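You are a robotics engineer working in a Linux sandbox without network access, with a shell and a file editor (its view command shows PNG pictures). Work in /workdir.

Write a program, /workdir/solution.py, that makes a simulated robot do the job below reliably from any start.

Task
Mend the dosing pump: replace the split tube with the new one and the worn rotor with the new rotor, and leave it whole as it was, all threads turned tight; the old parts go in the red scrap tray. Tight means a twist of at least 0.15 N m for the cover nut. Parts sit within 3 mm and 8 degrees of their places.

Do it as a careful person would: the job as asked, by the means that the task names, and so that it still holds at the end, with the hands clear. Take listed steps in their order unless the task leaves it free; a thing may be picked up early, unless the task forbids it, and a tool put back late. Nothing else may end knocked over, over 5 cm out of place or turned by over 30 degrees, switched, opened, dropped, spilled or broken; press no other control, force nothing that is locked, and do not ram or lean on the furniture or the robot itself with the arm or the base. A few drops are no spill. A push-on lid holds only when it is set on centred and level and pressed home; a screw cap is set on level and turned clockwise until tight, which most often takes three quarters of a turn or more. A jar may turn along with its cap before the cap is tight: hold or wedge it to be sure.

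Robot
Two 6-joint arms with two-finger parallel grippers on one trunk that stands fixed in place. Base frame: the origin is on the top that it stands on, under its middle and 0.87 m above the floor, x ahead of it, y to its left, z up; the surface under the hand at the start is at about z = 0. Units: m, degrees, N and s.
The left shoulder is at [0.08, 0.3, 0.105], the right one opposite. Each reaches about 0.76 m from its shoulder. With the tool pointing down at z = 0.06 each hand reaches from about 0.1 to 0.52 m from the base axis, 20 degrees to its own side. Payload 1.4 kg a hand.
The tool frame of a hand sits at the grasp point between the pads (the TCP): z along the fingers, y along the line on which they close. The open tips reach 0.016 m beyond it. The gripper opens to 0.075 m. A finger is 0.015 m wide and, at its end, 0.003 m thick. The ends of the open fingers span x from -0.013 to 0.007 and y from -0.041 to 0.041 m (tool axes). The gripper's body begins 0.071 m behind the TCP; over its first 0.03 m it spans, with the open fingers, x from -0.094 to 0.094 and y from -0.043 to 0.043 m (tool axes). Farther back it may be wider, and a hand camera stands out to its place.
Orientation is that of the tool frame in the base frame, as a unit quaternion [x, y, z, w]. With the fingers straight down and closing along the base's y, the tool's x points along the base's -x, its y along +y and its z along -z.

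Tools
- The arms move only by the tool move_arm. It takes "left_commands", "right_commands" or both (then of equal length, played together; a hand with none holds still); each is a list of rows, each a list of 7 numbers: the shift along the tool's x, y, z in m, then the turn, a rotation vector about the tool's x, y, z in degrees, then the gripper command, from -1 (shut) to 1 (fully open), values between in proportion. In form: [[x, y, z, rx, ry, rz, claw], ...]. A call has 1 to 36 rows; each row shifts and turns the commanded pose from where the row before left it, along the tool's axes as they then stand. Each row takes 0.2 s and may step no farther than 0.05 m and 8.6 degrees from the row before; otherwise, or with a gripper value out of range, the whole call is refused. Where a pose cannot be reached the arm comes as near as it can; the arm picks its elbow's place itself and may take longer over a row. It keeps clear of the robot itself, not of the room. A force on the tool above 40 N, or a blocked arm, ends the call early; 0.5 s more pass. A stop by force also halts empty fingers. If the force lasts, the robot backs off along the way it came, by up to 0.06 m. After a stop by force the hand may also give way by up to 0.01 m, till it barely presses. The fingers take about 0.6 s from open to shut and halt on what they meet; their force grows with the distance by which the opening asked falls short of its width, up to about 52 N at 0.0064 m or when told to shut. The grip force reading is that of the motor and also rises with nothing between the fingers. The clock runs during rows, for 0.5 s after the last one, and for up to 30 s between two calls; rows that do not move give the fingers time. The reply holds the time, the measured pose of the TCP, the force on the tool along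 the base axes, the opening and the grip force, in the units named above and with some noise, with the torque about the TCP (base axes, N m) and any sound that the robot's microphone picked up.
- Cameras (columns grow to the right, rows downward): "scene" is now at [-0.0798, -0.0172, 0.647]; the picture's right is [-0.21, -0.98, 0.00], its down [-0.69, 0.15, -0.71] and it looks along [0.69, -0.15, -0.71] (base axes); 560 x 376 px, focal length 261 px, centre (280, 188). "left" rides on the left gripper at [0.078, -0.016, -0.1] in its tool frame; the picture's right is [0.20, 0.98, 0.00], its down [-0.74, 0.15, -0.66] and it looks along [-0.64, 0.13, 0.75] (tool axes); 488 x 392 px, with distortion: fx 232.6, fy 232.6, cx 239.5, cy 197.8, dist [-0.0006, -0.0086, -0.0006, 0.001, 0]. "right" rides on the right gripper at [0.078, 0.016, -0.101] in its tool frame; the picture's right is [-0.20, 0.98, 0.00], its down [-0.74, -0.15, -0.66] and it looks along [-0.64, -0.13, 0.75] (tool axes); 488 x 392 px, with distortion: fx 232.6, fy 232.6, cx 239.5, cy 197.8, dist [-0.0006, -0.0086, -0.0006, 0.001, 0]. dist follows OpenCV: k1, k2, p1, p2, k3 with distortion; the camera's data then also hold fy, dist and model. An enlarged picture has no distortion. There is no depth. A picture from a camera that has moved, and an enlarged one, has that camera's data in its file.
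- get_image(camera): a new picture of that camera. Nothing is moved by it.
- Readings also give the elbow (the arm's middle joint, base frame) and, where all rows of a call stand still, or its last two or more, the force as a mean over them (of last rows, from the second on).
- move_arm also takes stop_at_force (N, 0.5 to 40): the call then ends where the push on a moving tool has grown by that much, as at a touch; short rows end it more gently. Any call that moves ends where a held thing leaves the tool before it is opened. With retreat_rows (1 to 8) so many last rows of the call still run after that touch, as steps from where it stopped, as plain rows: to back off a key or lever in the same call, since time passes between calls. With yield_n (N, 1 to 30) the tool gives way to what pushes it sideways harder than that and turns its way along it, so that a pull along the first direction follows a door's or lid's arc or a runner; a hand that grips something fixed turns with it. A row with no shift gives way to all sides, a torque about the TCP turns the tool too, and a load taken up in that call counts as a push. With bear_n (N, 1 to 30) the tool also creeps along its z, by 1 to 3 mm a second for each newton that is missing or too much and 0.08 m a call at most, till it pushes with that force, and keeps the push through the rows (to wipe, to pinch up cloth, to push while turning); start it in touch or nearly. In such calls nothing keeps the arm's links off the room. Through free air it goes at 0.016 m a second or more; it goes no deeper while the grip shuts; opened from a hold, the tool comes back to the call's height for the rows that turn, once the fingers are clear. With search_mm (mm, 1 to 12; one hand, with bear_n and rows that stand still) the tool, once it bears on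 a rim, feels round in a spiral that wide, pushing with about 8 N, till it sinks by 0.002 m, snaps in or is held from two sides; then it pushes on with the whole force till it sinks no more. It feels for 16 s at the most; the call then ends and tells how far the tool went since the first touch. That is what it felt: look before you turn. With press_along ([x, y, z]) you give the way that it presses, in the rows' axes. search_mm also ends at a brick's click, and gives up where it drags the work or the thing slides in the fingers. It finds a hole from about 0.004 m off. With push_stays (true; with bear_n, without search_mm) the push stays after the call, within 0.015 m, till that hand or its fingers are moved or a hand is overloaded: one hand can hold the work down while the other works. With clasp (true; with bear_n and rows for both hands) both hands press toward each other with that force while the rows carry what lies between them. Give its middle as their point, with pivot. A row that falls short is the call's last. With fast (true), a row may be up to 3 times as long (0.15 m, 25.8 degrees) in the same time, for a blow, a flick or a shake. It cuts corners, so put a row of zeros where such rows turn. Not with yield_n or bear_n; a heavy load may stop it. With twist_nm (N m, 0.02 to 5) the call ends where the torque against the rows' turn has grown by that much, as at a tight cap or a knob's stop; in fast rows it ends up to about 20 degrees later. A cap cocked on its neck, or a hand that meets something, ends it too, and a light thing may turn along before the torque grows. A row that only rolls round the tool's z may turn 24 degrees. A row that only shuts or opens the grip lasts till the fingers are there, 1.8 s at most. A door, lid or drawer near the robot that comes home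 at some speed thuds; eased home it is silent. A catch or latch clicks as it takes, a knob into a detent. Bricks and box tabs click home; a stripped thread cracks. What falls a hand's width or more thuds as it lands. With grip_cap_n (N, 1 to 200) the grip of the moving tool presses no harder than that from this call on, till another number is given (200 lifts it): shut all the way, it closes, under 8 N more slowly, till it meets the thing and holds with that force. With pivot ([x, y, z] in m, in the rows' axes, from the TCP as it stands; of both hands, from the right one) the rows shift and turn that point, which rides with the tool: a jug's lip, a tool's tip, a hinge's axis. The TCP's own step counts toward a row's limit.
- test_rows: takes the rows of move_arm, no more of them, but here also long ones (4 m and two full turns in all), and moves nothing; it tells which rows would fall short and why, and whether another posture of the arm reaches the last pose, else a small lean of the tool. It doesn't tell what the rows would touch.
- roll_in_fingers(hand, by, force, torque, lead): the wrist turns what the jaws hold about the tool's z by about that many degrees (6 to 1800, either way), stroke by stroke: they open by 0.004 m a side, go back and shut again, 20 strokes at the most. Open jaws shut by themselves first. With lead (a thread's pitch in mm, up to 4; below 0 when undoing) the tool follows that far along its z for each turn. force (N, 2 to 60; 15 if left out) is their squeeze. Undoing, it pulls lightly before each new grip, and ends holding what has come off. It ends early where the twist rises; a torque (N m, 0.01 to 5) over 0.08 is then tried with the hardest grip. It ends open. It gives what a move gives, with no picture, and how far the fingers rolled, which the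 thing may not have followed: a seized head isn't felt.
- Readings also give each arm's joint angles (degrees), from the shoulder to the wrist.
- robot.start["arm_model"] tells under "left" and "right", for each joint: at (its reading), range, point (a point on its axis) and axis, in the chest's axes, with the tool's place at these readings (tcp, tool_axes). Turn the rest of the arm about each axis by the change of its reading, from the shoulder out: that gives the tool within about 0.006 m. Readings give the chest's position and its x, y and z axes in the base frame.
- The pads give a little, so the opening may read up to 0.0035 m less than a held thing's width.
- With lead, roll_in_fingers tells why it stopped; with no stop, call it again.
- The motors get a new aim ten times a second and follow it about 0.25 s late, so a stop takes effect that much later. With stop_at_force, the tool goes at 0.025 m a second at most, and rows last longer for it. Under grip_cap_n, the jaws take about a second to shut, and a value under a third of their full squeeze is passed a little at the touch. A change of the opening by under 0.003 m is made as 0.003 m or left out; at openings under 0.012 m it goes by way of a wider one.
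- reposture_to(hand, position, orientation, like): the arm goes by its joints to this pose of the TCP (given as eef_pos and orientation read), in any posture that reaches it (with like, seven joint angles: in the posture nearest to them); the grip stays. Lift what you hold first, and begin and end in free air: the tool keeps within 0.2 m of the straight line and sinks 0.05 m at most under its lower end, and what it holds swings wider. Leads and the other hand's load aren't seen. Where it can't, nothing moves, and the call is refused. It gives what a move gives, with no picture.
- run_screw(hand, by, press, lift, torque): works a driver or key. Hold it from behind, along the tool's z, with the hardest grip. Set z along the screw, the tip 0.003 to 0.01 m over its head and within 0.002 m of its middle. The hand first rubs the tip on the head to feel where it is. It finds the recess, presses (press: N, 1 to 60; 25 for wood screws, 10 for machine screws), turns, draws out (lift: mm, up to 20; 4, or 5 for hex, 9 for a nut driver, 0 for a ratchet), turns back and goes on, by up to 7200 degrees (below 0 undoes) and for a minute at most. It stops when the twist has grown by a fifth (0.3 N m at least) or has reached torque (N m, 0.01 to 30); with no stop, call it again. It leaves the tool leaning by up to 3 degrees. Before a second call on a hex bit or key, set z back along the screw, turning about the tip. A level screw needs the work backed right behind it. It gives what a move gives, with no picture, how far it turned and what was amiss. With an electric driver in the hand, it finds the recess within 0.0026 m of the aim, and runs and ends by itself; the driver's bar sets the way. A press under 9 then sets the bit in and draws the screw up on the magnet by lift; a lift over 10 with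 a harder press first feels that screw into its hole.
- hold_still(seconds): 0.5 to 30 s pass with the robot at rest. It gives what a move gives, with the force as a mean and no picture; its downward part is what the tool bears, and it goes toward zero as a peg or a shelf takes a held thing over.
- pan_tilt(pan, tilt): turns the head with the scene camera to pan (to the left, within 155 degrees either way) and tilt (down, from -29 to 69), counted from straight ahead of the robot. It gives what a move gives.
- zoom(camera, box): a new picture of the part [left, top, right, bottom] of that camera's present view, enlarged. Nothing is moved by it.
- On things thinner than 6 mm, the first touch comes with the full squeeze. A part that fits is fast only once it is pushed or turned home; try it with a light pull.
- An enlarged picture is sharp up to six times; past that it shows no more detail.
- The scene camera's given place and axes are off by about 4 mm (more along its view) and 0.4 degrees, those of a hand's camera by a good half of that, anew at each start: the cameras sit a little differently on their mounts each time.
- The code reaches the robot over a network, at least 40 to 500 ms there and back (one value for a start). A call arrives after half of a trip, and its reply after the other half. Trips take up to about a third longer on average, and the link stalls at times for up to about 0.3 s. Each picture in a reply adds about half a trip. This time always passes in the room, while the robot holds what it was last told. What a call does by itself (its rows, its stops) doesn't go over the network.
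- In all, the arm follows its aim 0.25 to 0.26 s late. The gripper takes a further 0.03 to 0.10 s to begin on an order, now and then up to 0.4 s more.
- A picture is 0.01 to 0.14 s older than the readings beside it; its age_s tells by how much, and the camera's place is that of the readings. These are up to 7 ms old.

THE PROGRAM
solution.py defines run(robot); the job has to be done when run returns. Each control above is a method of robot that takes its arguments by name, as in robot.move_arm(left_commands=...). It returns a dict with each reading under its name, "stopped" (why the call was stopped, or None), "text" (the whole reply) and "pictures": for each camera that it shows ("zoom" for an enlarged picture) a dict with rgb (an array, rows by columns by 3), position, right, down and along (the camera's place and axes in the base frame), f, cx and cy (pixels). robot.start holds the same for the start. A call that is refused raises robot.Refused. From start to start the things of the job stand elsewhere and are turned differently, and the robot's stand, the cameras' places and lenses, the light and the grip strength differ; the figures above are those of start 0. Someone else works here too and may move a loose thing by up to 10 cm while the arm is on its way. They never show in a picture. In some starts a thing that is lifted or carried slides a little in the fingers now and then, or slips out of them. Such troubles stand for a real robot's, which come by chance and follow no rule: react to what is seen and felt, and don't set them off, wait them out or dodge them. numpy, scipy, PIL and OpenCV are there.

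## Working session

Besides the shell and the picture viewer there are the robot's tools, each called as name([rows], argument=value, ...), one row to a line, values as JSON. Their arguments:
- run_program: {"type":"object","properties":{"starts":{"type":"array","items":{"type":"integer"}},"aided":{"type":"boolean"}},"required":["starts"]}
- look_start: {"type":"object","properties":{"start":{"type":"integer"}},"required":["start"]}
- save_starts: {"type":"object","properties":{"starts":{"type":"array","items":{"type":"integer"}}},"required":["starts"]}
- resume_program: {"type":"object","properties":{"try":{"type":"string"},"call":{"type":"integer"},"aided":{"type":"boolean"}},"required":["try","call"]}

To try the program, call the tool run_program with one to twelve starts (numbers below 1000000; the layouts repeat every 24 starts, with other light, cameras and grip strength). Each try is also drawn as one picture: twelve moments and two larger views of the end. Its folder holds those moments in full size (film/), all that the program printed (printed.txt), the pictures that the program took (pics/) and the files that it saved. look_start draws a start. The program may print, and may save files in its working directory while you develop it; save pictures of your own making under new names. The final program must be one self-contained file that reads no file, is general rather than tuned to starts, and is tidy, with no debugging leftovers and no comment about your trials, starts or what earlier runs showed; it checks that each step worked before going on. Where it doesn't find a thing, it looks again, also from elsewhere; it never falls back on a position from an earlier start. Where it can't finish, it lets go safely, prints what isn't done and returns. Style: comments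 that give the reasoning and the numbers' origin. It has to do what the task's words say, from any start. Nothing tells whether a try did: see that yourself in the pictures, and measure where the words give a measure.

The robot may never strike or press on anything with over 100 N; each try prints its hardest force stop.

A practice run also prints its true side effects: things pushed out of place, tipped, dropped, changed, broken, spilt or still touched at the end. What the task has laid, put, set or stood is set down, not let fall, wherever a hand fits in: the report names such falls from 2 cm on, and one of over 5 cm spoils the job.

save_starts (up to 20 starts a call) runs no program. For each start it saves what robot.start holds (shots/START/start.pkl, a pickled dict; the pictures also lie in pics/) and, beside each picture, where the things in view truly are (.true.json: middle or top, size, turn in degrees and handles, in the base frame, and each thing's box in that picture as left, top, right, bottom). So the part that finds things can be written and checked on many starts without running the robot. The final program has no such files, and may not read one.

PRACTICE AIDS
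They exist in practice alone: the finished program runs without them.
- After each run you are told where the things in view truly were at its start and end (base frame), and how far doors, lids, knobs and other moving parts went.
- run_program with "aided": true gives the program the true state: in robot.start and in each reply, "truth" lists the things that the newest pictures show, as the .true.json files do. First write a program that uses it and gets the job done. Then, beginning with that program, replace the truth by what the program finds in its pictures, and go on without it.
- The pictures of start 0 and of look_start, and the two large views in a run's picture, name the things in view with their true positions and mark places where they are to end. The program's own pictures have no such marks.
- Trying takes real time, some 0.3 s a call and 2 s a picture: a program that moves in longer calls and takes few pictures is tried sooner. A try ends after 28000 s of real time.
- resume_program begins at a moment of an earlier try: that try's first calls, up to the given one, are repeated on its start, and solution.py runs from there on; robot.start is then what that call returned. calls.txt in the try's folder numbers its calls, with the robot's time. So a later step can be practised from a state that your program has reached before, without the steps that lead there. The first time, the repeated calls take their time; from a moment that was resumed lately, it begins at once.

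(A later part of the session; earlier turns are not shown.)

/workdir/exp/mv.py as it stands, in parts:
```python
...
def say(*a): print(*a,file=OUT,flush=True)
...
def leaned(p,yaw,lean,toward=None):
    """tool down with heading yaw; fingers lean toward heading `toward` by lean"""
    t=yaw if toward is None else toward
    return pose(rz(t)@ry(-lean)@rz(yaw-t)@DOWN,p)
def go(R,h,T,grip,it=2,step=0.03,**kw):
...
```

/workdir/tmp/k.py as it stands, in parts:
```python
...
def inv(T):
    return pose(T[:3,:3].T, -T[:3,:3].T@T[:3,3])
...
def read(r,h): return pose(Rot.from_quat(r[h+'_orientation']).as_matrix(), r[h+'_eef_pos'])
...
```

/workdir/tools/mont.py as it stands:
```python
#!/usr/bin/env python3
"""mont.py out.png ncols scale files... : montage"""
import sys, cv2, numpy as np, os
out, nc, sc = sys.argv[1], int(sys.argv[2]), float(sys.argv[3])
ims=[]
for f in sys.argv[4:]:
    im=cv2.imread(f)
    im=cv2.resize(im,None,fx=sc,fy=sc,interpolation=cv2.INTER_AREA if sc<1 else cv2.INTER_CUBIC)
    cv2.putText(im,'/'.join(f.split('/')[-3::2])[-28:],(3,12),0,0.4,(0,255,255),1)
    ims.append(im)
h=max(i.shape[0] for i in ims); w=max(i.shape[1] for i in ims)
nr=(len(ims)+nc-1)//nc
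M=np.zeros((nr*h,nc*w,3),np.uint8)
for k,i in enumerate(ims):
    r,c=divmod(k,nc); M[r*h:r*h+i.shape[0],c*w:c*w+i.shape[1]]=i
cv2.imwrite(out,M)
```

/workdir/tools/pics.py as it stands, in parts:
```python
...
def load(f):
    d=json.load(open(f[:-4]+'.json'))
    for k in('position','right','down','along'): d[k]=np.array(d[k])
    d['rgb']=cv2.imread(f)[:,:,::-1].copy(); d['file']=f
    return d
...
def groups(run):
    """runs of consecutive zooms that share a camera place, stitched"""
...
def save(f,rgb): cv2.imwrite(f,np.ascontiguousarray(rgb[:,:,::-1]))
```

run_program(starts=[0])

```text
start 0: the program ran to its end; ended at 20 s after 26 calls; force stops 0; side effects: none; picture: runs/005_start0/film.png
truly, at the start (base frame, m): dosing pump middle [0.334, -0.061, 0.051], turned -63.0 degrees; new tube middle [0.363, 0.189, 0.021], turned -17.0 degrees; new rotor middle [0.267, 0.274, 0.016], turned -123.0 degrees; pump cover middle [0.344, -0.056, 0.069], turned -63.0 degrees; cover nut middle [0.34, -0.058, 0.1], turned -63.0 degrees; split tube middle [0.325, -0.066, 0.063], turned -63.0 degrees; worn rotor middle [0.34, -0.058, 0.058], turned -63.0 degrees; red scrap tray top [0.435, -0.29, 0.004], turned -107.0 degrees; scrap tray middle [0.435, -0.29, 0.016], turned -107.0 degrees; spares tray middle [0.347, 0.194, 0.006], turned -91.0 degrees; pump leaflet middle [0.772, 0.038, 0.133], turned -103.0 degrees
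truly, at the end (base frame, m): dosing pump middle [0.334, -0.061, 0.051], turned -63.0 degrees; new tube middle [0.363, 0.189, 0.021], turned -17.0 degrees; new rotor middle [0.267, 0.274, 0.016], turned -123.0 degrees; pump cover middle [0.344, -0.056, 0.069], turned -63.0 degrees; cover nut middle [0.34, -0.058, 0.1], turned -63.0 degrees; split tube middle [0.325, -0.066, 0.063], turned -63.0 degrees; worn rotor middle [0.34, -0.058, 0.058], turned -63.0 degrees; red scrap tray top [0.435, -0.29, 0.004], turned -107.0 degrees; spares tray middle [0.347, 0.194, 0.006], turned -91.0 degrees; scrap tray middle [0.435, -0.29, 0.016], turned -107.0 degrees
```

```bash
cd /workdir; cat runs/005_start0/out.txt | head -3; tools/mont.py tmp/m.png 3 0.9 runs/005_start0/pics/*zoom.png
```

```text
[ 0.6  -0.6   0.   -0.46 -0.23 -0.11] 0.0749
0.96 times; it has an f, cx and cy of its own {'position': array([ 0.2218, -0.103 ,  0.2497]), 'right': array([ 0.202 ,  0.9793, -0.0095]), 'down': array([ 0.7364, -0.1454,  0.6607]), 'along': array([ 0.6457, -0.1405, -0.7505]), 'f': 224.3, 'cx': 240.1, 'cy': 197.1, 'age_s': 0.043}
[-0.3  -0.1  -0.1   0.24 -0.24  0.16] 0.0749
```

View /workdir/tmp/m.png

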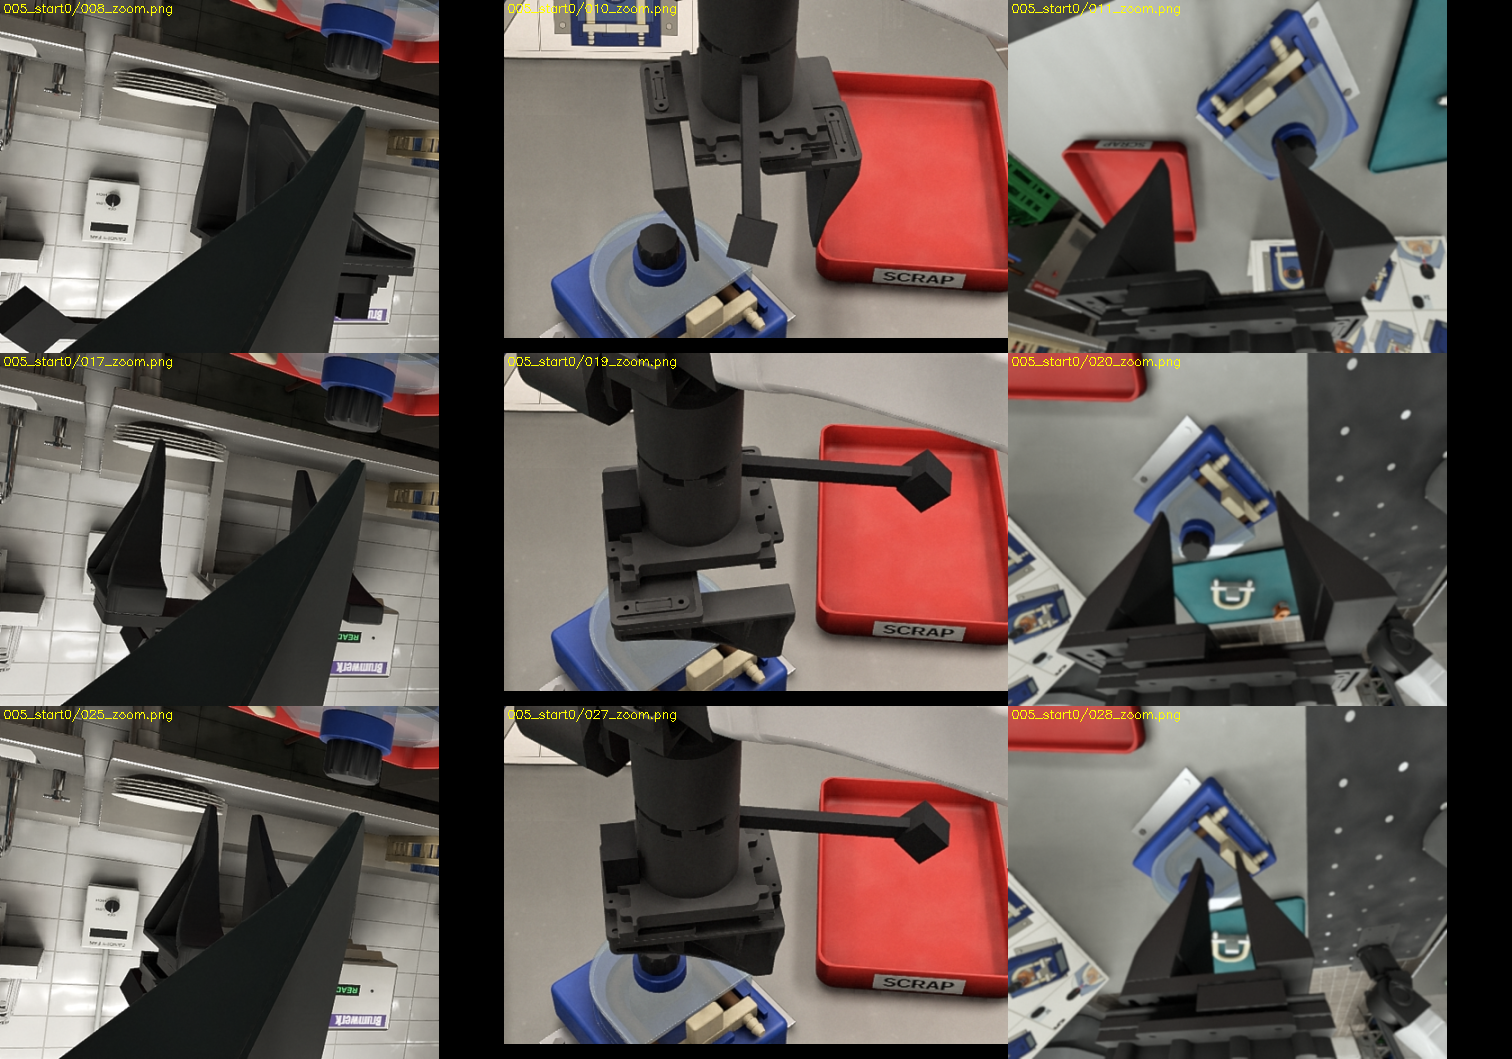

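```bash
cd /workdir; cat > src/a_geom.py <<'EOF'
import cv2
import numpy as np
from scipy.ndimage import gaussian_filter1d
from scipy.spatial import ConvexHull
from scipy.spatial.transform import Rotation

MM = 0.001
UP = np.array([0.0, 0.0, 1.0])


# ----------------------------------------------------------------------------------------------
# Poses are 4 x 4 matrices, lengths are metres, angles are degrees.
# ----------------------------------------------------------------------------------------------

def pose(rotation=np.eye(3), position=(0, 0, 0)):
    out = np.eye(4)
    out[:3, :3] = rotation
    out[:3, 3] = position
    return out


def shift(x=0.0, y=0.0, z=0.0):
    return pose(position=(x, y, z))


def turn(axis, degrees):
    return pose(Rotation.from_euler(axis, degrees, degrees=True).as_matrix())


def inverse(a):
    return pose(a[:3, :3].T, -a[:3, :3].T @ a[:3, 3])


def moved(a, points):
    return np.asarray(points) @ a[:3, :3].T + a[:3, 3]


def unit(v):
    return v / np.maximum(np.linalg.norm(v, axis=-1, keepdims=True), 1e-12)


def wrap(degrees, period=360.0):
    return (degrees + period / 2) % period - period / 2


def heading(v):
    return float(np.degrees(np.arctan2(v[1], v[0])))


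def tilt(a):
    return float(np.degrees(np.arccos(np.clip(a[2, 2], -1, 1))))


def apart(a, b):
    """Distance and angle between two poses."""
    angle = Rotation.from_matrix(a[:3, :3].T @ b[:3, :3]).magnitude()
    return float(np.linalg.norm(a[:3, 3] - b[:3, 3])), float(np.degrees(angle))
EOF
cat > src/b_solids.py <<'EOF'


# ----------------------------------------------------------------------------------------------
# Shapes. A thing is a list of convex solids, each of one paint, given in millimetres.
# ----------------------------------------------------------------------------------------------

class Solid:
    def __init__(self, paint, points):
        self.paint = paint
        self.points = np.asarray(points, float) * MM
        planes = ConvexHull(self.points).equations
        self.planes = planes[np.unique(planes.round(6), axis=0, return_index=True)[1]]
        self.centre = self.points.mean(0)
        self.radius = np.linalg.norm(self.points - self.centre, axis=1).max()

    def entry(self, eye, rays):
        """How far along each unit ray from the eye it enters the solid; inf where it misses."""
        out = np.full(len(rays), np.inf)
        to = self.centre - eye
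        near = np.flatnonzero(to @ to - (rays @ to) ** 2 < self.radius ** 2)
        slope = rays[near] @ self.planes[:, :3].T
        at = -(self.planes[:, :3] @ eye + self.planes[:, 3]) / np.where(slope == 0, 1e-12, slope)
        enter = np.where(slope < 0, at, -np.inf).max(1)
        leave = np.where(slope >= 0, at, np.inf).min(1)
        out[near] = np.where((enter < leave) & (enter > 0), enter, np.inf)
        return out


def slab(paint, x, y, z, corner, bevel, arc=5):
    """A box between the limits x, y and z, its upright edges rounded by corner, the rest by bevel."""
    points = []
    for quarter, (sx, sy) in enumerate(((1, 1), (0, 1), (0, 0), (1, 0))):
        middle = np.array([x[sx] - (2 * sx - 1) * corner, y[sy] - (2 * sy - 1) * corner])
        for a in np.radians(90 * quarter + np.linspace(0, 90, arc)):
            for b in np.radians((0, 30, 60, 90)):
                px, py = middle + (corner - bevel * (1 - np.cos(b))) * np.array([np.cos(a), np.sin(a)])
                points += [(px, py, z[0] + bevel * (1 - np.sin(b))), (px, py, z[1] - bevel * (1 - np.sin(b)))]
    return Solid(paint, points)


def disc(paint, x, y, radius, z, bevel=0.1):
    return slab(paint, (x - radius, x + radius), (y - radius, y + radius), z, radius, bevel, arc=9)


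def pipe(paint, path, radii):
    """Round pieces along a level path, with one radius for each of its points."""
    path = np.asarray(path, float)
    across = unit(np.cross(np.gradient(path, axis=0), UP))
    a = np.radians(np.arange(0, 360, 20))[:, None]
    rings = [p + r * (np.cos(a) * side + np.sin(a) * UP) for p, side, r in zip(path, across, radii)]
    return [Solid(paint, np.vstack(pair)) for pair in zip(rings, rings[1:])]
EOF
cat > src/d_fit.py <<'EOF'


# ----------------------------------------------------------------------------------------------
# Fitting a thing's outline to a picture.
# ----------------------------------------------------------------------------------------------

def ramp(value, zero, one):
    return np.clip((value - zero) / (one - zero), 0, 1)


def likeness(paint, rgb):
    """0 to 1: how much a colour looks like a paint. Ratios of channels hold in shade as well."""
    r, g, b = np.moveaxis(np.log(np.asarray(rgb, np.float32) + 8), -1, 0)
    cool, green, light = b - r, g - (r + b) / 2, np.exp(g) - 8
    if paint == 'blue':
        return ramp(cool, 0.3, 0.65) * ramp(b - g, 0.2, 0.45)
    if paint == 'teal':
        return ramp(g - r, 0.15, 0.35) * ramp(b - g, 0.3, 0.15)
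    if paint == 'orange':
        return ramp(cool, -0.45, -0.8) * ramp(green, -0.33, -0.2)
    if paint == 'red':
        return ramp(r - g, 0.45, 0.7) * ramp(green, -0.2, -0.33)
    if paint == 'pale':
        return ramp(light, 45, 85) * ramp(cool, 0.35, 0.2) * ramp(cool, -0.8, -0.55)
    if paint == 'black':
        return ramp(light, 100, 70) * ramp(np.abs(cool), 0.5, 0.3)
    if paint == 'glass':
        return ramp(light, 45, 70) * ramp(cool, 0.02, 0.1) * ramp(b - g, 0.42, 0.3)
    return np.ones_like(light)


class Picture:
    """An undistorted picture with its camera's place (x right, y down, z along the view)."""

    def __init__(self, data):
        self.rgb = np.asarray(data['rgb'], np.float32)
        self.f = float(data['f'])
        self.centre = np.array([data['cx'], data['cy']], float)
        self.size = np.array(self.rgb.shape[1::-1])
        u, _, vt = np.linalg.svd(np.array([data['right'], data['down'], data['along']], float).T)
        self.camera = pose(u @ vt, data['position'])

    def pixels(self, seen):
        return self.f * seen[..., :2] / np.maximum(seen[..., 2:], 0.005) + self.centre

    def rays(self, pixels):
        flat = (np.asarray(pixels, float) - self.centre) / self.f
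        return unit(np.concatenate([flat, np.ones_like(flat[..., :1])], -1))

    def colours(self, pixels):
        at = (pixels - 0.5).astype(np.float32)
        return cv2.remap(self.rgb, at[..., 0], at[..., 1], cv2.INTER_LINEAR, borderMode=cv2.BORDER_REPLICATE)


def first_hit(things, rays):
    """Paint and distance of what each ray meets first among (solids, pose in the camera) pairs."""
    paint = np.full(len(rays), '', dtype='U8')
    depth = np.full(len(rays), np.inf)
    for solids, place in things:
        eye, turned = inverse(place)[:3, 3], rays @ place[:3, :3]
        for solid in solids:
            entry = solid.entry(eye, turned)
            nearer = entry < depth
            depth[nearer], paint[nearer] = entry[nearer], solid.paint
    return paint, depth


def outline(picture, solids, place, others=(), spacing=4.0):
    """Points of a thing at which the picture must show its paint end, with their outward normals."""
    points, normals, paints, source = [], [], [], []
    for number, solid in enumerate(solids):
        seen = moved(place, solid.points)
        if solid.paint == 'hidden' or seen[:, 2].min() < 0.01:
            continue
        flat = picture.pixels(seen)
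        ring = cv2.convexHull(flat.astype(np.float32), returnPoints=False)[:, 0]
        ahead = np.roll(ring, -1)
        sides = flat[ahead] - flat[ring]
        length = np.linalg.norm(sides, axis=1)
        ends = np.cumsum(length)
        along = np.arange(spacing / 2, ends[-1], spacing)
        side = np.searchsorted(ends, along)
        share = (1 - (ends[side] - along) / length[side])[:, None]
        points.append(solid.points[ring[side]] * (1 - share) + solid.points[ahead[side]] * share)
        normals.append(unit(sides[side, ::-1] * (1, -1)))
        paints += [solid.paint] * len(side)
        source.append(np.c_[np.full(len(side), number), ring[side], ahead[side], share])
    if not paints:
        return np.zeros((0, 3)), np.zeros((0, 2)), np.array([]), np.array([]), np.zeros((0,4))
    points, normals, paints, source = np.vstack(points), np.vstack(normals), np.array(paints), np.vstack(source)
    seen = moved(place, points)
    flat, distance = picture.pixels(seen), np.linalg.norm(seen, axis=1)
    keep = np.all((flat > 4) & (flat < picture.size - 4), axis=1)
    points, normals, paints, flat, distance, source = (a[keep] for a in (points, normals, paints, flat, distance, source))
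    things = [(solids, place), *others]
    inside, _ = first_hit(things, picture.rays(flat - 2.0 * normals))
    beyond, depth = first_hit(things, picture.rays(flat + 2.0 * normals))
    keep = (inside == paints) & (beyond != paints) & (beyond != 'hidden') & (depth > distance - 2 * MM)
    return points[keep], normals[keep], paints[keep], beyond[keep], source[keep]


def edge_scores(picture, flat, normals, paints, beyond, reach):
    """For each whole pixel along each normal: how well a step there fits the paints expected."""
    gap = 3  # blur spreads a step over up to three pixels either way
    steps = np.arange(-reach - gap, reach + gap + 1)
    along = normals[:, None, ::-1] * (1, -1)
    line = flat[:, None] + steps[None, :, None] * normals[:, None]
    rgb = sum(picture.colours(line + k * along) for k in (-1, 0, 1)) / 3
    slope = np.linalg.norm(gaussian_filter1d(rgb, 0.9, axis=1, order=1, mode='nearest'), axis=2)
    fits = np.ones((len(flat), 2 * reach + 1), np.float32)
    for paint in np.unique(paints):
        rows = paints == paint
        like = likeness(paint, rgb[rows])
        fits[rows] = like[:, :-2 * gap]
        if paint in ('blue', 'orange', 'red', 'teal', 'pale', 'black', 'glass'):
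            fits[rows] *= 1 - 0.9 * like[:, 2 * gap:]
    for paint in set(beyond) & {'blue', 'orange', 'teal'}:
        rows = beyond == paint
        fits[rows] *= 0.3 + 0.7 * likeness(paint, rgb[rows])[:, 2 * gap:]
    before, here, after = slope[:, gap - 1:-gap - 1], slope[:, gap:-gap], slope[:, gap + 1:-gap + 1]
    peak = (here >= before) & (here > after)
    fine = 0.5 * (before - after) / np.minimum(before + after - 2 * here, -1e-6)
    return np.where(peak, fits * here / (here + 8), 0), np.clip(fine, -0.5, 0.5) + steps[gap:-gap]


def match(picture, solids, place, others, reach):
    """The outline's points, their normals, and the pixel and weight of the best step near each."""
    points, normals, paints, beyond, source = outline(picture, solids, place, others)
    if len(points) == 0:
        return points, normals, normals, np.zeros(0), source
    flat = picture.pixels(moved(place, points))
    score, offset = edge_scores(picture, flat, normals, paints, beyond, reach)
    best = np.argmax(score * np.exp(-0.5 * (offset / reach) ** 2), axis=1)
    rows = np.arange(len(points))
    return points, normals, flat + offset[rows, best, None] * normals, ramp(score[rows, best], 0.08, 0.4), source


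def nudged(place, step):
    """A pose moved by a rotation vector and a shift, both in its own axes."""
    return place @ pose(Rotation.from_rotvec(step[:3]).as_matrix(), step[3:])


def residuals(picture, place, points, normals, found):
    """Pixels from each point to its edge, and how they change with nudged()'s step."""
    seen = moved(place, points)
    miss = np.sum((found - picture.pixels(seen)) * normals, axis=1)
    push = np.c_[normals, -np.sum(normals * seen[:, :2], axis=1) / seen[:, 2]] * picture.f / seen[:, 2:]
    push = push @ place[:3, :3]
    return miss, np.c_[np.cross(points, push), push]


def fit(picture, solids, guess, others=(), reach=0.012, spread=(6, 6, 6, 15, 15, 15), carried=()):
    """Refine a pose in the camera. Returns it with the share of the outline that lies on edges."""
    prior = np.diag(1 / np.r_[np.radians(spread[:3]), np.array(spread[3:]) * MM] ** 2)
    place, share = guess, 0.0
    reach = max(4.0, reach * picture.f / np.linalg.norm(guess[:3, 3]))
    settled = 0
    while settled < 2:
        around = [*others, *((shape, place @ at) for shape, at in carried)]
        points, normals, found, weight, _ = match(picture, solids, place, around, int(reach))
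        if weight.sum() < 8:
            return guess, 0.0
        for _ in range(5):
            miss, slopes = residuals(picture, place, points, normals, found)
            scale = max(0.8, reach / 5)
            w = weight / (1 + (miss / scale) ** 2) ** 2 / scale ** 2 / 4
            back = inverse(place) @ guess
            back = np.r_[Rotation.from_matrix(back[:3, :3]).as_rotvec(), back[:3, 3]]
            place = nudged(place, np.linalg.solve((slopes.T * w) @ slopes + prior, (slopes.T * w) @ miss + prior @ back))
        share = float(np.mean((np.abs(miss) < 1.5) * ramp(weight, 0, 0.5)))
        settled += reach <= 4
        reach = max(4.0, reach * 0.65)
    return place, share
EOF
cat > tools/dims.py <<'EOF'
"""dimension fitting harness"""
import sys; sys.path.insert(0,'/workdir/tools')
from pics import *
for f in ('a_geom','b_solids','d_fit'): exec(open(f'/workdir/src/{f}.py').read())
np.set_printoptions(precision=3,suppress=True,linewidth=200)
def draw(pic,things,others=(),sc=1.0,reach=5):
    im=cv2.resize(pic.rgb.astype(np.uint8),None,fx=sc,fy=sc,interpolation=cv2.INTER_CUBIC)
    for k,(solids,place) in enumerate(things):
        oth=[t for j,t in enumerate(things) if j!=k]+list(others)
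        P,N,F,W,_=match(pic,solids,place,oth,reach)
        if not len(P): continue
        fl=pic.pixels(moved(place,P)); ms=np.linalg.norm(F-fl,axis=1)
        for p,w,m in zip(fl*sc-0.5,W,ms):
            c=(0,255,0) if w>0.3 and m<1.5 else (255,255,0) if w>0.3 else (255,0,255)
            cv2.circle(im,(int(p[0]*8),int(p[1]*8)),8,c,-1,cv2.LINE_AA,3)
    return im
def sheet(ims,nc,f='/workdir/tmp/m.png'):
    h=max(i.shape[0] for i in ims); w=max(i.shape[1] for i in ims); nr=(len(ims)+nc-1)//nc
    M=np.zeros((nr*h,nc*w,3),np.uint8)
    for k,i in enumerate(ims):
        r,c=divmod(k,nc); M[r*h:r*h+i.shape[0],c*w:c*w+i.shape[1]]=i
    save(f,M)
def fitdims(build,D,free,pics,places,reaches=(20,14,10,7,5,4,4),others=None,sig=3.0):
    D=dict(D); D0=dict(D); places=list(places); n=len(free)
    for reach in reaches:
        S=build(D); dS=[]
        for k in free:
            E=dict(D); E[k]+=0.05; dS.append(build(E))
        data=[]
        for v,(pic,pl) in enumerate(zip(pics,places)):
            Sv=S if not isinstance(S,dict) else S[pic.kind]
            P,N,F,W,src=match(pic,Sv,pl,others[v] if others else (),reach)
            def ev(S):
                if isinstance(S,dict): S=S[pic.kind]
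                return np.array([S[int(a)].points[int(b)]*(1-t)+S[int(a)].points[int(c)]*t for a,b,c,t in src])
            data.append((P,N,F,W,np.stack([(ev(s)-P)/0.05 for s in dS],-1)))
        dx=np.zeros(n)
        for it in range(6):
            m=n+6*len(pics); H=np.eye(m)*1e-3; g=np.zeros(m); H[:n,:n]=np.eye(n)/sig**2; g[:n]=-(dx+np.array([D[k]-D0[k] for k in free]))/sig**2
            st=[]
            for v,(pic,(P,N,F,W,dP)) in enumerate(zip(pics,data)):
                miss,sl=residuals(pic,places[v],P+dP@dx,N,F)
                J=np.zeros((len(P),m)); J[:,n+6*v:n+6*v+6]=sl; J[:,:n]=np.einsum('pi,pik->pk',sl[:,3:],dP)
                sc=max(0.8,reach/4); w=W/(1+(miss/sc)**2)**2/sc**2
                H+=(J.T*w)@J; g+=(J.T*w)@miss; st.append(np.mean((abs(miss)<1.5)&(W>0.3)))
            x=np.linalg.solve(H,g); dx+=x[:n]
            places=[nudged(p,x[n+6*v:n+6*v+6]) for v,p in enumerate(places)]
        for k,d in zip(free,dx): D[k]+=d
    sd=np.sqrt(np.diag(np.linalg.inv(H)))[:n]
    print('share',np.round(st,2)); print(' '.join(f'{k}={D[k]:.2f}({s:.2f})' for k,s in zip(free,sd)))
    return D,places
def err(pic,place,true):
    """how the camera truly lies against its reading, given the thing's true pose"""
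    C=true@inverse(place); E=C@inverse(pic.camera)
    return np.r_[(C[:3,3]-pic.camera[:3,3])*1000,np.degrees(Rotation.from_matrix(E[:3,:3]).as_rotvec())].round(1)
EOF
cat > tools/d1.py <<'EOF'
from dims import *
TD=dict(bx=44,by0=-56,by1=-46,bz=16,bz0=0,br=1.5,tx=14,ty0=-56,ty1=-46,tz=36,tr=2,R=35,r=5.5,zc=7,cy=0,n0=-73.5,n1=-67,n2=-61,nr0=2.8,nr1=4.5,nr2=3.2,nz=7,nx=35)
def tube(d,hose='pale'):
    S=[slab('pale',(-d['bx'],d['bx']),(d['by0'],d['by1']),(d['bz0'],d['bz']),d['br'],d['br']),
       slab('pale',(-d['tx'],d['tx']),(d['ty0'],d['ty1']),(10,d['tz']),d['tr'],d['tr'])]
    a=np.radians(np.linspace(0,180,19)); path=[(d['R'],-48,d['zc']),(d['R'],d['cy']-6,d['zc'])]+[(d['R']*np.cos(t),d['cy']+d['R']*np.sin(t),d['zc']) for t in a]+[(-d['R'],d['cy']-6,d['zc']),(-d['R'],-48,d['zc'])]
    S+=pipe(hose,path,[d['r']]*len(path))
    for s in(-1,1):
        x=s*d['nx'];z=d['nz']
        S+=pipe('pale',[(x,d['n0'],z),(x,d['n1'],z)],[d['nr0'],d['nr1']])+pipe('pale',[(x,d['n1'],z),(x,d['n2'],z)],[d['nr2'],d['nr1']])+pipe('pale',[(x,d['n2'],z),(x,-54,z)],[d['nr2']]*2)
    return S
if __name__=='__main__':
    G=[Picture(g) for g in groups('/workdir/runs/004_start0')]
    true=shift(0.363,0.189,0.004)@turn('z',-17)@shift(0,0.0163,0)
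    pics=G[5:8]; pl=[]
    for p in pics:
        q,s=fit(p,tube(TD),inverse(p.camera)@true,reach=0.02); pl.append(q); print(s,err(p,q,true))
    D,pl=fitdims(tube,TD,[k for k in TD if k not in('bx','cy','bz0')],pics,pl)
    for p,q in zip(pics,pl): print(err(p,q,true))
    sheet([draw(p,[(tube(D),q)],sc=0.55) for p,q in zip(pics,pl)],3)
EOF
cd tools; time python3 d1.py
```

```text
0.3665659725666046 [-35.1   5.5  -5.8   1.8  -7.   -2.1]
0.3364478051662445 [11.   4.9 10.4  2.9  2.4 -3.1]
0.48085105419158936 [18.8 -7.2 -0.6  4.2  4.7 -3.1]
share [0.95 0.98 0.98]
by0=-57.06(0.04) by1=-46.02(0.04) bz=14.12(0.17) br=1.55(0.10) tx=13.02(0.04) ty0=-57.00(0.07) ty1=-45.69(0.04) tz=36.15(0.16) tr=1.97(0.12) R=33.49(0.02) r=6.01(0.01) zc=5.98(0.14) n0=-74.10(0.07) n1=-67.99(0.09) n2=-61.99(0.08) nr0=3.00(0.04) nr1=4.62(0.02) nr2=3.39(0.05) nz=7.10(0.14) nx=33.49(0.03)
[ 4.4  6.8  5.9  1.2  3.5 -3.1]
[11.8  4.4  3.3  2.4  2.7 -3.1]
[ 9.8 -0.  -2.6  2.2  2.5 -3.1]
real	0m6.381s
user	0m6.899s
sys	0m0.347s
```

View /workdir/tmp/m.png

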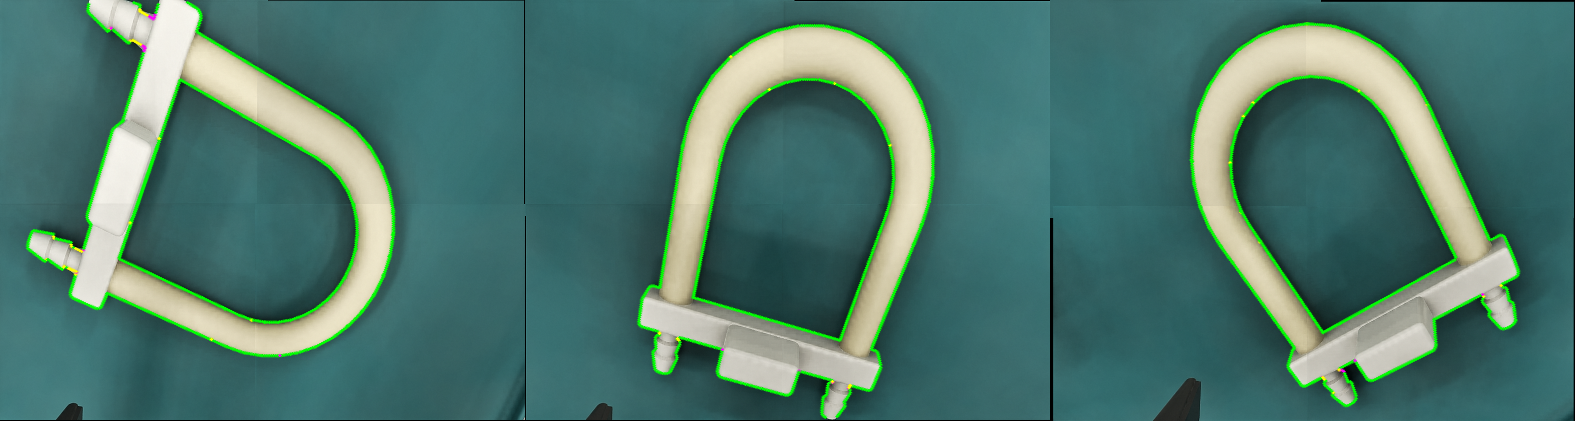

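```bash
cd /workdir/tools; cat > d2.py <<'EOF'
from dims import *
from d1 import tube,TD
TD.update(by0=-57,bz=14,tx=13,ty0=-57,R=33.5,r=6,zc=6,n0=-74,n1=-68,n2=-62,nr0=3,nr1=4.6,nr2=3.4,nx=33.5,nz=7)
def lift(S,z):
    return [Solid(s.paint,s.points/MM+(0,0,z)) for s in S]
def dee(paint,R,y0,z0,z1):
    a=np.radians(np.linspace(0,180,37)); ring=[(R*np.cos(t),R*np.sin(t)) for t in a]+[(-R,y0),(R,y0)]
    return Solid(paint,[(x,y,z) for x,y in ring for z in(z0,z1)])
PD=dict(px=60,py0=-76,py1=64,pz0=0,pz1=46,pr=5,lx=82,ly0=-62,ly1=50,lz=3,labx=40,labz0=14,labz1=34,cR=51,cy0=-42,cz=76,kr=18,kz=91,kb=1,nr=14.6,nz=109,nb=1,btx=72,bty0=-50,bty1=38,btr=4.5,btz=6)
OLD=lift(tube(TD,'hidden'),46)
def body(d):
    S=[slab('blue',(-d['px'],d['px']),(d['py0'],d['py1']),(d['pz0'],d['pz1']),d['pr'],d['pr']),
       slab('plate',(-d['lx'],d['lx']),(d['ly0'],d['ly1']),(0,d['lz']),0.1,0.1),
       slab('pale',(-d['labx'],d['labx']),(d['py0']-0.3,d['py0']+1),(d['labz0'],d['labz1']),0.1,0.1)]
    S+=[disc('bolt',s*d['btx'],y,d['btr'],(1,d['btz'])) for s in(-1,1) for y in(d['bty0'],d['bty1'])]
    return S
def whole(d):
    return body(d)+[dee('glass',d['cR'],d['cy0'],46,d['cz']),disc('blue',0,0,d['kr'],(70,d['kz']),d['kb']),disc('black',0,0,d['nr'],(d['kz'],d['nz']),d['nb'])]+OLD
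RD=dict(x=26,y=10,c=8,z0=16,z1=24,b=1,lz=3,h=5.5,pin=17.5,pinr=2.5,rr=9)
def rotor(d):
    return [slab('orange',(-d['x'],d['x']),(-d['y'],d['y']),(d['z0'],d['z1']),d['c'],d['b']),slab('orange',(-d['x'],d['x']),(-d['y'],d['y']),(0,d['lz']),d['c'],d['b']),
      slab('orange',(-8,8),(-d['y'],d['y']),(1,20),0.1,0.1),slab('hole',(-d['h'],d['h']),(-d['h'],d['h']),(d['z1']-0.1,d['z1']+0.05),0.02,0.02)]+[disc('pin',s*d['pin'],0,d['pinr'],(d['z1']-0.3,d['z1']+0.1)) for s in(-1,1)]+[disc('pale',s*d['pin'],0,d['rr'],(d['lz'],d['z0'])) for s in(-1,1)]
if __name__=='__main__':
    G=[Picture(g) for g in groups('/workdir/runs/004_start0')]
    true=shift(0.3395,-0.058,0)@turn('z',-63)
    pics=G[0:5]; pl=[]
    for p in pics:
        q,s=fit(p,whole(PD),inverse(p.camera)@true,reach=0.02); pl.append(q); print(s,err(p,q,true))
    D,pl=fitdims(whole,PD,[k for k in PD if k not in('pz1',)],pics,pl,reaches=(30,25,20,14,10,7,5,4,4))
    for p,q in zip(pics,pl): print(err(p,q,true))
    ims=[draw(p,[(whole(D),q)],sc=0.52) for p,q in zip(pics,pl)]
    true=shift(0.267,0.274,0.004)@turn('z',-123)
    pics=G[8:11]; pl=[]
    for p in pics:
        q=shift(0,0,0)
        E=pose(Rotation.from_rotvec(np.radians([2.2,2.7,-3.1])).as_matrix()); C=p.camera.copy(); C[:3,:3]=E[:3,:3]@C[:3,:3]; C[:3,3]+=(0.009,0.004,0.002)
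        q,s=fit(p,rotor(RD),inverse(C)@true,reach=0.012); pl.append(q); print(s,err(p,q,true))
    D,pl=fitdims(rotor,RD,[k for k in RD if k not in('x','z1')],pics,pl,reaches=(14,10,7,5,4,4))
    for p,q in zip(pics,pl): print(err(p,q,true))
    sheet(ims+[draw(p,[(rotor(D),q)],sc=1) for p,q in zip(pics,pl)][1:2],3)
EOF
time python3 d2.py
```

```text
0.3903829753398895 [ 6.  -5.2  7.5  0.4  0.2  0.4]
0.5266416072845459 [-5.8 11.5 -4.6  1.  -0.  -3.6]
0.49769899249076843 [-4.5 11.4 -3.7  0.2 -0.2 -3.8]
0.476407915353775 [-15.4   4.2  -2.2  -0.6  -0.5  -3.8]
0.5828571319580078 [ 7.   2.2 -1.1  1.3 -0.7 -3.5]
share [0.66 0.79 0.75 0.66 0.69]
px=59.88(0.04) py0=-75.92(0.04) py1=64.11(0.08) pz0=5.35(0.15) pr=6.08(0.10) lx=80.90(0.05) ly0=-57.43(0.07) ly1=48.75(0.12) lz=7.23(0.15) labx=40.28(0.09) labz0=12.02(0.12) labz1=34.01(3.00) cR=50.69(0.03) cy0=-41.90(0.03) cz=76.92(0.06) kr=19.02(2.12) kz=89.86(0.12) kb=-0.02(2.12) nr=14.66(0.03) nz=108.82(0.13) nb=2.74(0.21) btx=70.99(0.06) bty0=-47.88(0.09) bty1=38.25(0.15) btr=4.29(0.06) btz=8.46(0.25)
[ 3.3 -0.6 -2.8  0.1 -0.4  0.1]
[-6.6 12.  -4.7  0.9 -0.3 -3.6]
[-6.2 11.  -5.9  0.4 -0.9 -3.8]
[-15.    0.2  -5.6   0.7  -0.2  -3.8]
[ 6.3  3.9 -2.   0.9 -0.9 -3.5]
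0.6263110637664795 [-5.3  1.2  5.6  1.6  0.7 -2.9]
0.6342397928237915 [ 0.4 10.6  4.4 -0.2  1.3 -3.3]
0.4457865357398987 [ 5.6 18.8  1.3 -3.3  2.9 -3.5]
share [0.96 0.98 0.44]
y=10.48(0.03) c=8.48(0.07) z0=13.83(0.11) b=0.91(0.10) lz=2.90(0.15) h=6.22(0.02) pin=17.83(0.04) pinr=2.60(0.03) rr=9.35(0.04)
[ 0.2  5.1 11.5  0.3  3.1 -3.5]
[ 0.8  9.5  9.6  0.5  2.2 -3.2]
[ 17.3  35.6  17.  -10.7   7.5  -3.5]
real	0m16.322s
user	0m23.480s
sys	0m0.238s
```

View /workdir/tmp/m.png

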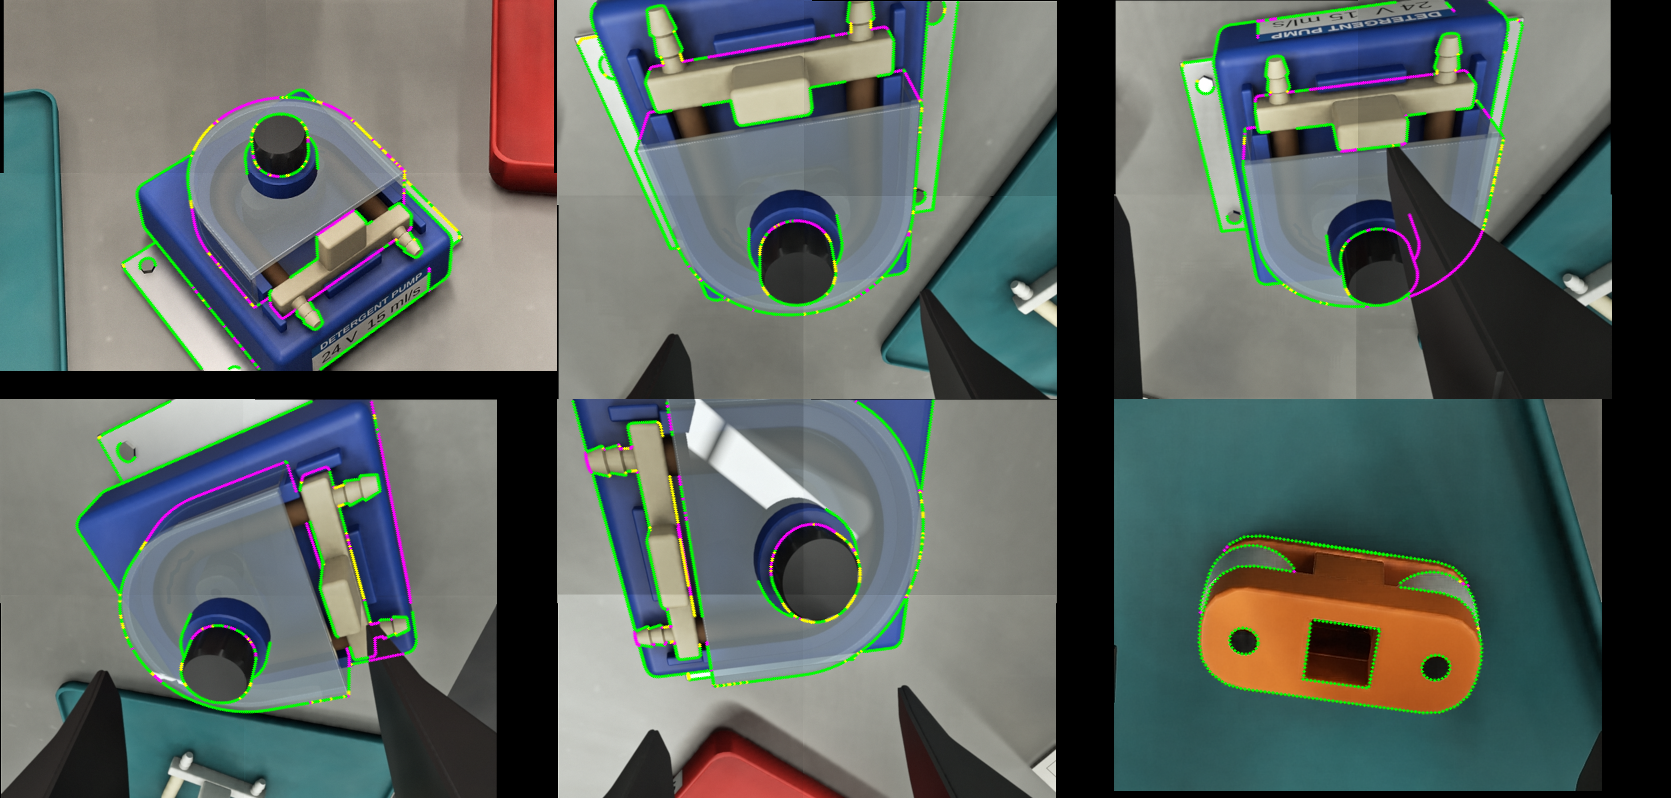

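```bash
cd /workdir; cat > exp/e4.py <<'EOF'
def main(R):
    go(R,'left',leaned((0.42,0.06,0.12),-35,10),1)
    for h in('left','right'):
        if h=='right':
            go(R,'left',leaned((0.35,0.3,0.12),0,0),1)
            go(R,'right',leaned((0.43,-0.12,0.13),10,15),1)
        for g in (1,0.2,-0.4,-0.85):
            r=R.move_arm(**{h+'_commands':[[0,0,0,0,0,0,g]]*3}); say(h,g,r[h+'_width'],r[h+'_finger_force'])
            R.get_image(camera=h)
            for box in([90,110,245,235],[235,110,390,235],[90,215,245,340],[235,215,390,340]): R.zoom(camera=h,box=box)
        R.move_arm(**{h+'_commands':[[0,0,0,0,0,0,1]]})
EOF
cat exp/base.py exp/kin.py exp/mv.py exp/e4.py > solution.py
```

```text
(no output)
```

run_program(starts=[3], aided=true)

```text
start 3: the program ran to its end; ended at 51 s after 56 calls; force stops 0; side effects: none; picture: runs/006_start3/film.png
truly, at the start (base frame, m): dosing pump middle [0.364, -0.062, 0.051], turned -93.0 degrees; new tube middle [0.391, 0.171, 0.021], turned 32.0 degrees; new rotor middle [0.422, 0.291, 0.016], turned 155.0 degrees; pump cover middle [0.374, -0.063, 0.069], turned -93.0 degrees; cover nut middle [0.37, -0.063, 0.1], turned -93.0 degrees; split tube middle [0.353, -0.062, 0.063], turned -93.0 degrees; worn rotor middle [0.37, -0.063, 0.058], turned -93.0 degrees; red scrap tray top [0.436, -0.287, 0.004], turned -88.0 degrees; scrap tray middle [0.436, -0.287, 0.016], turned -88.0 degrees; spares tray middle [0.346, 0.201, 0.006], turned -98.0 degrees; pump leaflet middle [0.698, 0.022, 0.133], turned -95.0 degrees
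truly, at the end (base frame, m): dosing pump middle [0.364, -0.062, 0.051], turned -93.0 degrees; new tube middle [0.391, 0.171, 0.021], turned 32.0 degrees; new rotor middle [0.422, 0.291, 0.016], turned 155.0 degrees; pump cover middle [0.374, -0.063, 0.069], turned -93.0 degrees; cover nut middle [0.37, -0.063, 0.1], turned -93.0 degrees; split tube middle [0.353, -0.062, 0.063], turned -93.0 degrees; worn rotor middle [0.37, -0.063, 0.058], turned -93.0 degrees; red scrap tray top [0.436, -0.287, 0.004], turned -88.0 degrees; spares tray middle [0.346, 0.201, 0.006], turned -98.0 degrees; scrap tray middle [0.436, -0.287, 0.016], turned -88.0 degrees; pump leaflet middle [0.698, 0.022, 0.133], turned -95.0 degrees
```

```bash
cd /workdir; cat runs/006_start3/out.txt; python3 - <<'EOF'
import sys; sys.path.insert(0,'tools')
from pics import *
for i,g in enumerate(groups('runs/006_start3')):
    save(f'tmp/g{i}.png',np.clip(255*(g['rgb']/255.)**0.6,0,255).astype(np.uint8))
EOF
tools/mont.py tmp/m.png 3 0.52 tmp/g{0,1,2,4,5,7}.png
```

```text
left 1 0.075 0.1
left 0.2 0.0451 0.1
left -0.4 0.023 0.1
left -0.85 0.006 0.1
right 1 0.075 0.0
right 0.2 0.0451 0.1
right -0.4 0.023 0.0
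right -0.85 0.006 0.0
```

View /workdir/tmp/m.png

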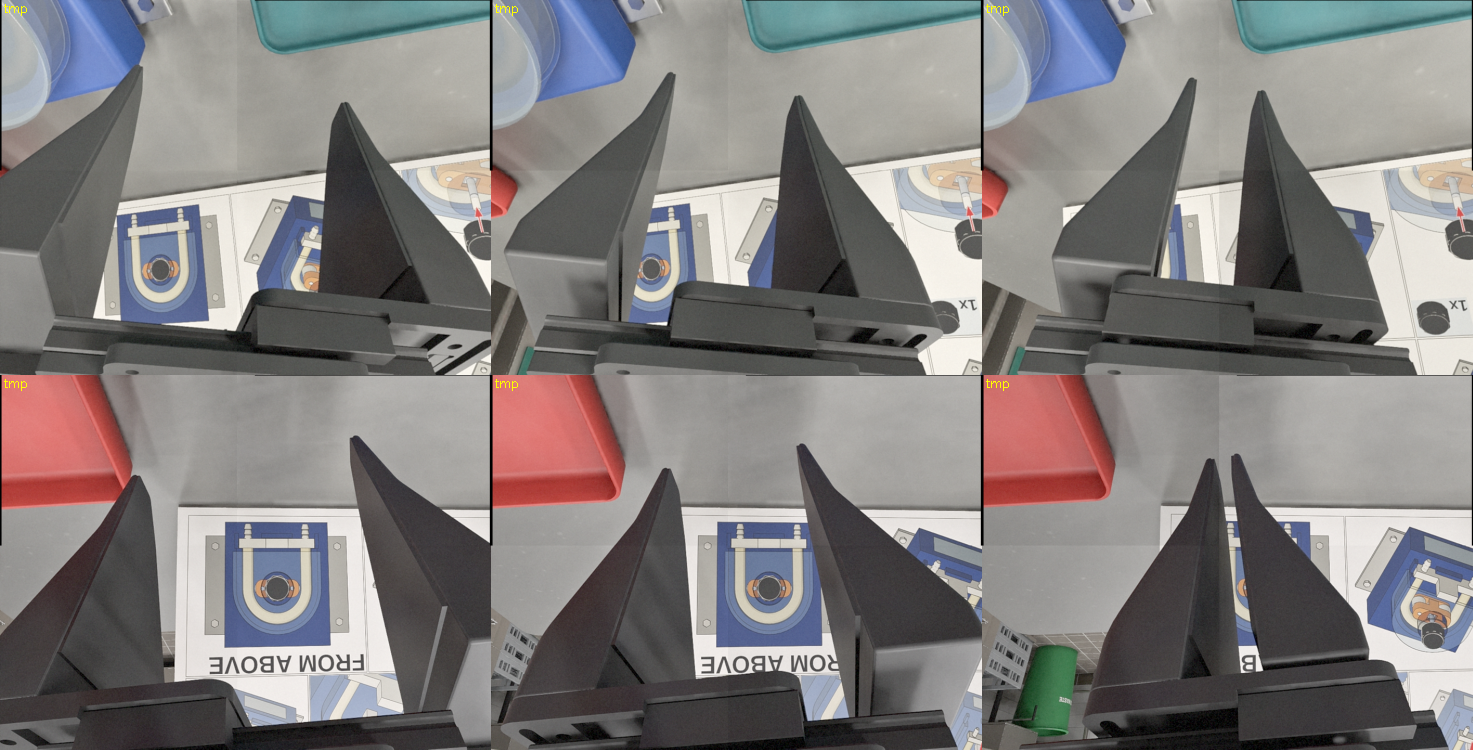

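```bash
cd /workdir/tools; cat > d3.py <<'EOF'
from dims import *
from scipy.optimize import least_squares
def rd(r,h): return pose(Rotation.from_quat(r[h+'_orientation']).as_matrix(), r[h+'_eef_pos'])
L=pickle.load(open('/workdir/runs/006_start3/log.pkl','rb'))
G=[Picture(g) for g in groups('/workdir/runs/006_start3')]
MOUNT={h:inverse(rd(L[0][2],h))@Picture({**L[0][2]['pictures'][h],'rgb':np.zeros((2,2,3))}).camera for h in('left','right')}
W=[75,45.1,23,6]
FD={}
for f in 'AB':
    FD.update({f+'0l':-6,f+'0h':2,f+'0t':3,f+'1l':-13,f+'1h':8,f+'1t':7,f+'1z':-5,f+'2l':-25,f+'2h':25,f+'2t':28,f+'2z':-48,f+'0z':16,f+'y':0})
def fingers(d,w,side):
    S=[]
    for f,s in(('A',side),('B',-side)):
        lv=[[(d[f+k+x],s*(w/2+d[f+'y']+t),d[f+k+'z']) for x in'lh' for t in(0,d[f+k+'t'])] for k in'012']
        S+=[Solid('black',lv[0]+lv[1]),Solid('black',lv[1]+lv[2])]
    S.append(slab('hidden',(-60,60),(-90,90),(-90,-46),.1,.1,2))
    return S
if __name__=='__main__':
  ims=[]
  for h,side,pics in(('right',1,G[4:]),('left',-1,G[:4])):
    print(MOUNT[h])
    pl=inverse(MOUNT[h]); D=dict(FD); free=[k for k in D if k[1:]!='2z']
    for reach in (40,30,20,14,10,7,5,4):
        H=np.eye(len(free))/5**2; g=-np.array([D[k]-FD[k] for k in free])/5**2; st=[]
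        for pic,w in zip(pics,W):
            S=fingers(D,w,side); P,N,F,Wt,src=match(pic,S,pl,(),reach)
            ev=lambda S:np.array([S[int(a)].points[int(b)]*(1-t)+S[int(a)].points[int(c)]*t for a,b,c,t in src])
            dP=np.stack([(ev(fingers({**D,k:D[k]+.05},w,side))-P)/.05 for k in free],-1)
            miss,sl=residuals(pic,pl,P,N,F); J=np.einsum('pi,pik->pk',sl[:,3:],dP); sc=max(1,reach/3); ww=Wt/(1+(miss/sc)**2)**2/sc**2
            H+=(J.T*ww)@J; g+=(J.T*ww)@miss; st.append(np.mean(abs(miss)<1.5))
        for k,x in zip(free,np.linalg.solve(H,g)): D[k]+=x
    print(np.round(st,2),' '.join(f'{k}={D[k]:.1f}' for k in free))
    ims+=[draw(p,[(fingers(D,w,side),pl)],sc=0.42) for p,w in zip(pics,W)][:3]
  sheet(ims,3)
EOF
python3 d3.py
```

```text
[[-0.202 -0.74  -0.642  0.078]
 [ 0.979 -0.152 -0.133  0.017]
 [ 0.001 -0.655  0.755 -0.1  ]
 [ 0.     0.     0.     1.   ]]Traceback (most recent call last):
  File "/workdir/tools/d3.py", line 28, in <module>
    dP=np.stack([(ev(fingers({**D,k:D[k]+.05},w,side))-P)/.05 for k in free],-1)
                  ~~~~~~~~~~~~~~~~~~~~~~~~~~~~~~~~~~~~^~
ValueError: operands could not be broadcast together with shapes (0,) (0,3) 
```

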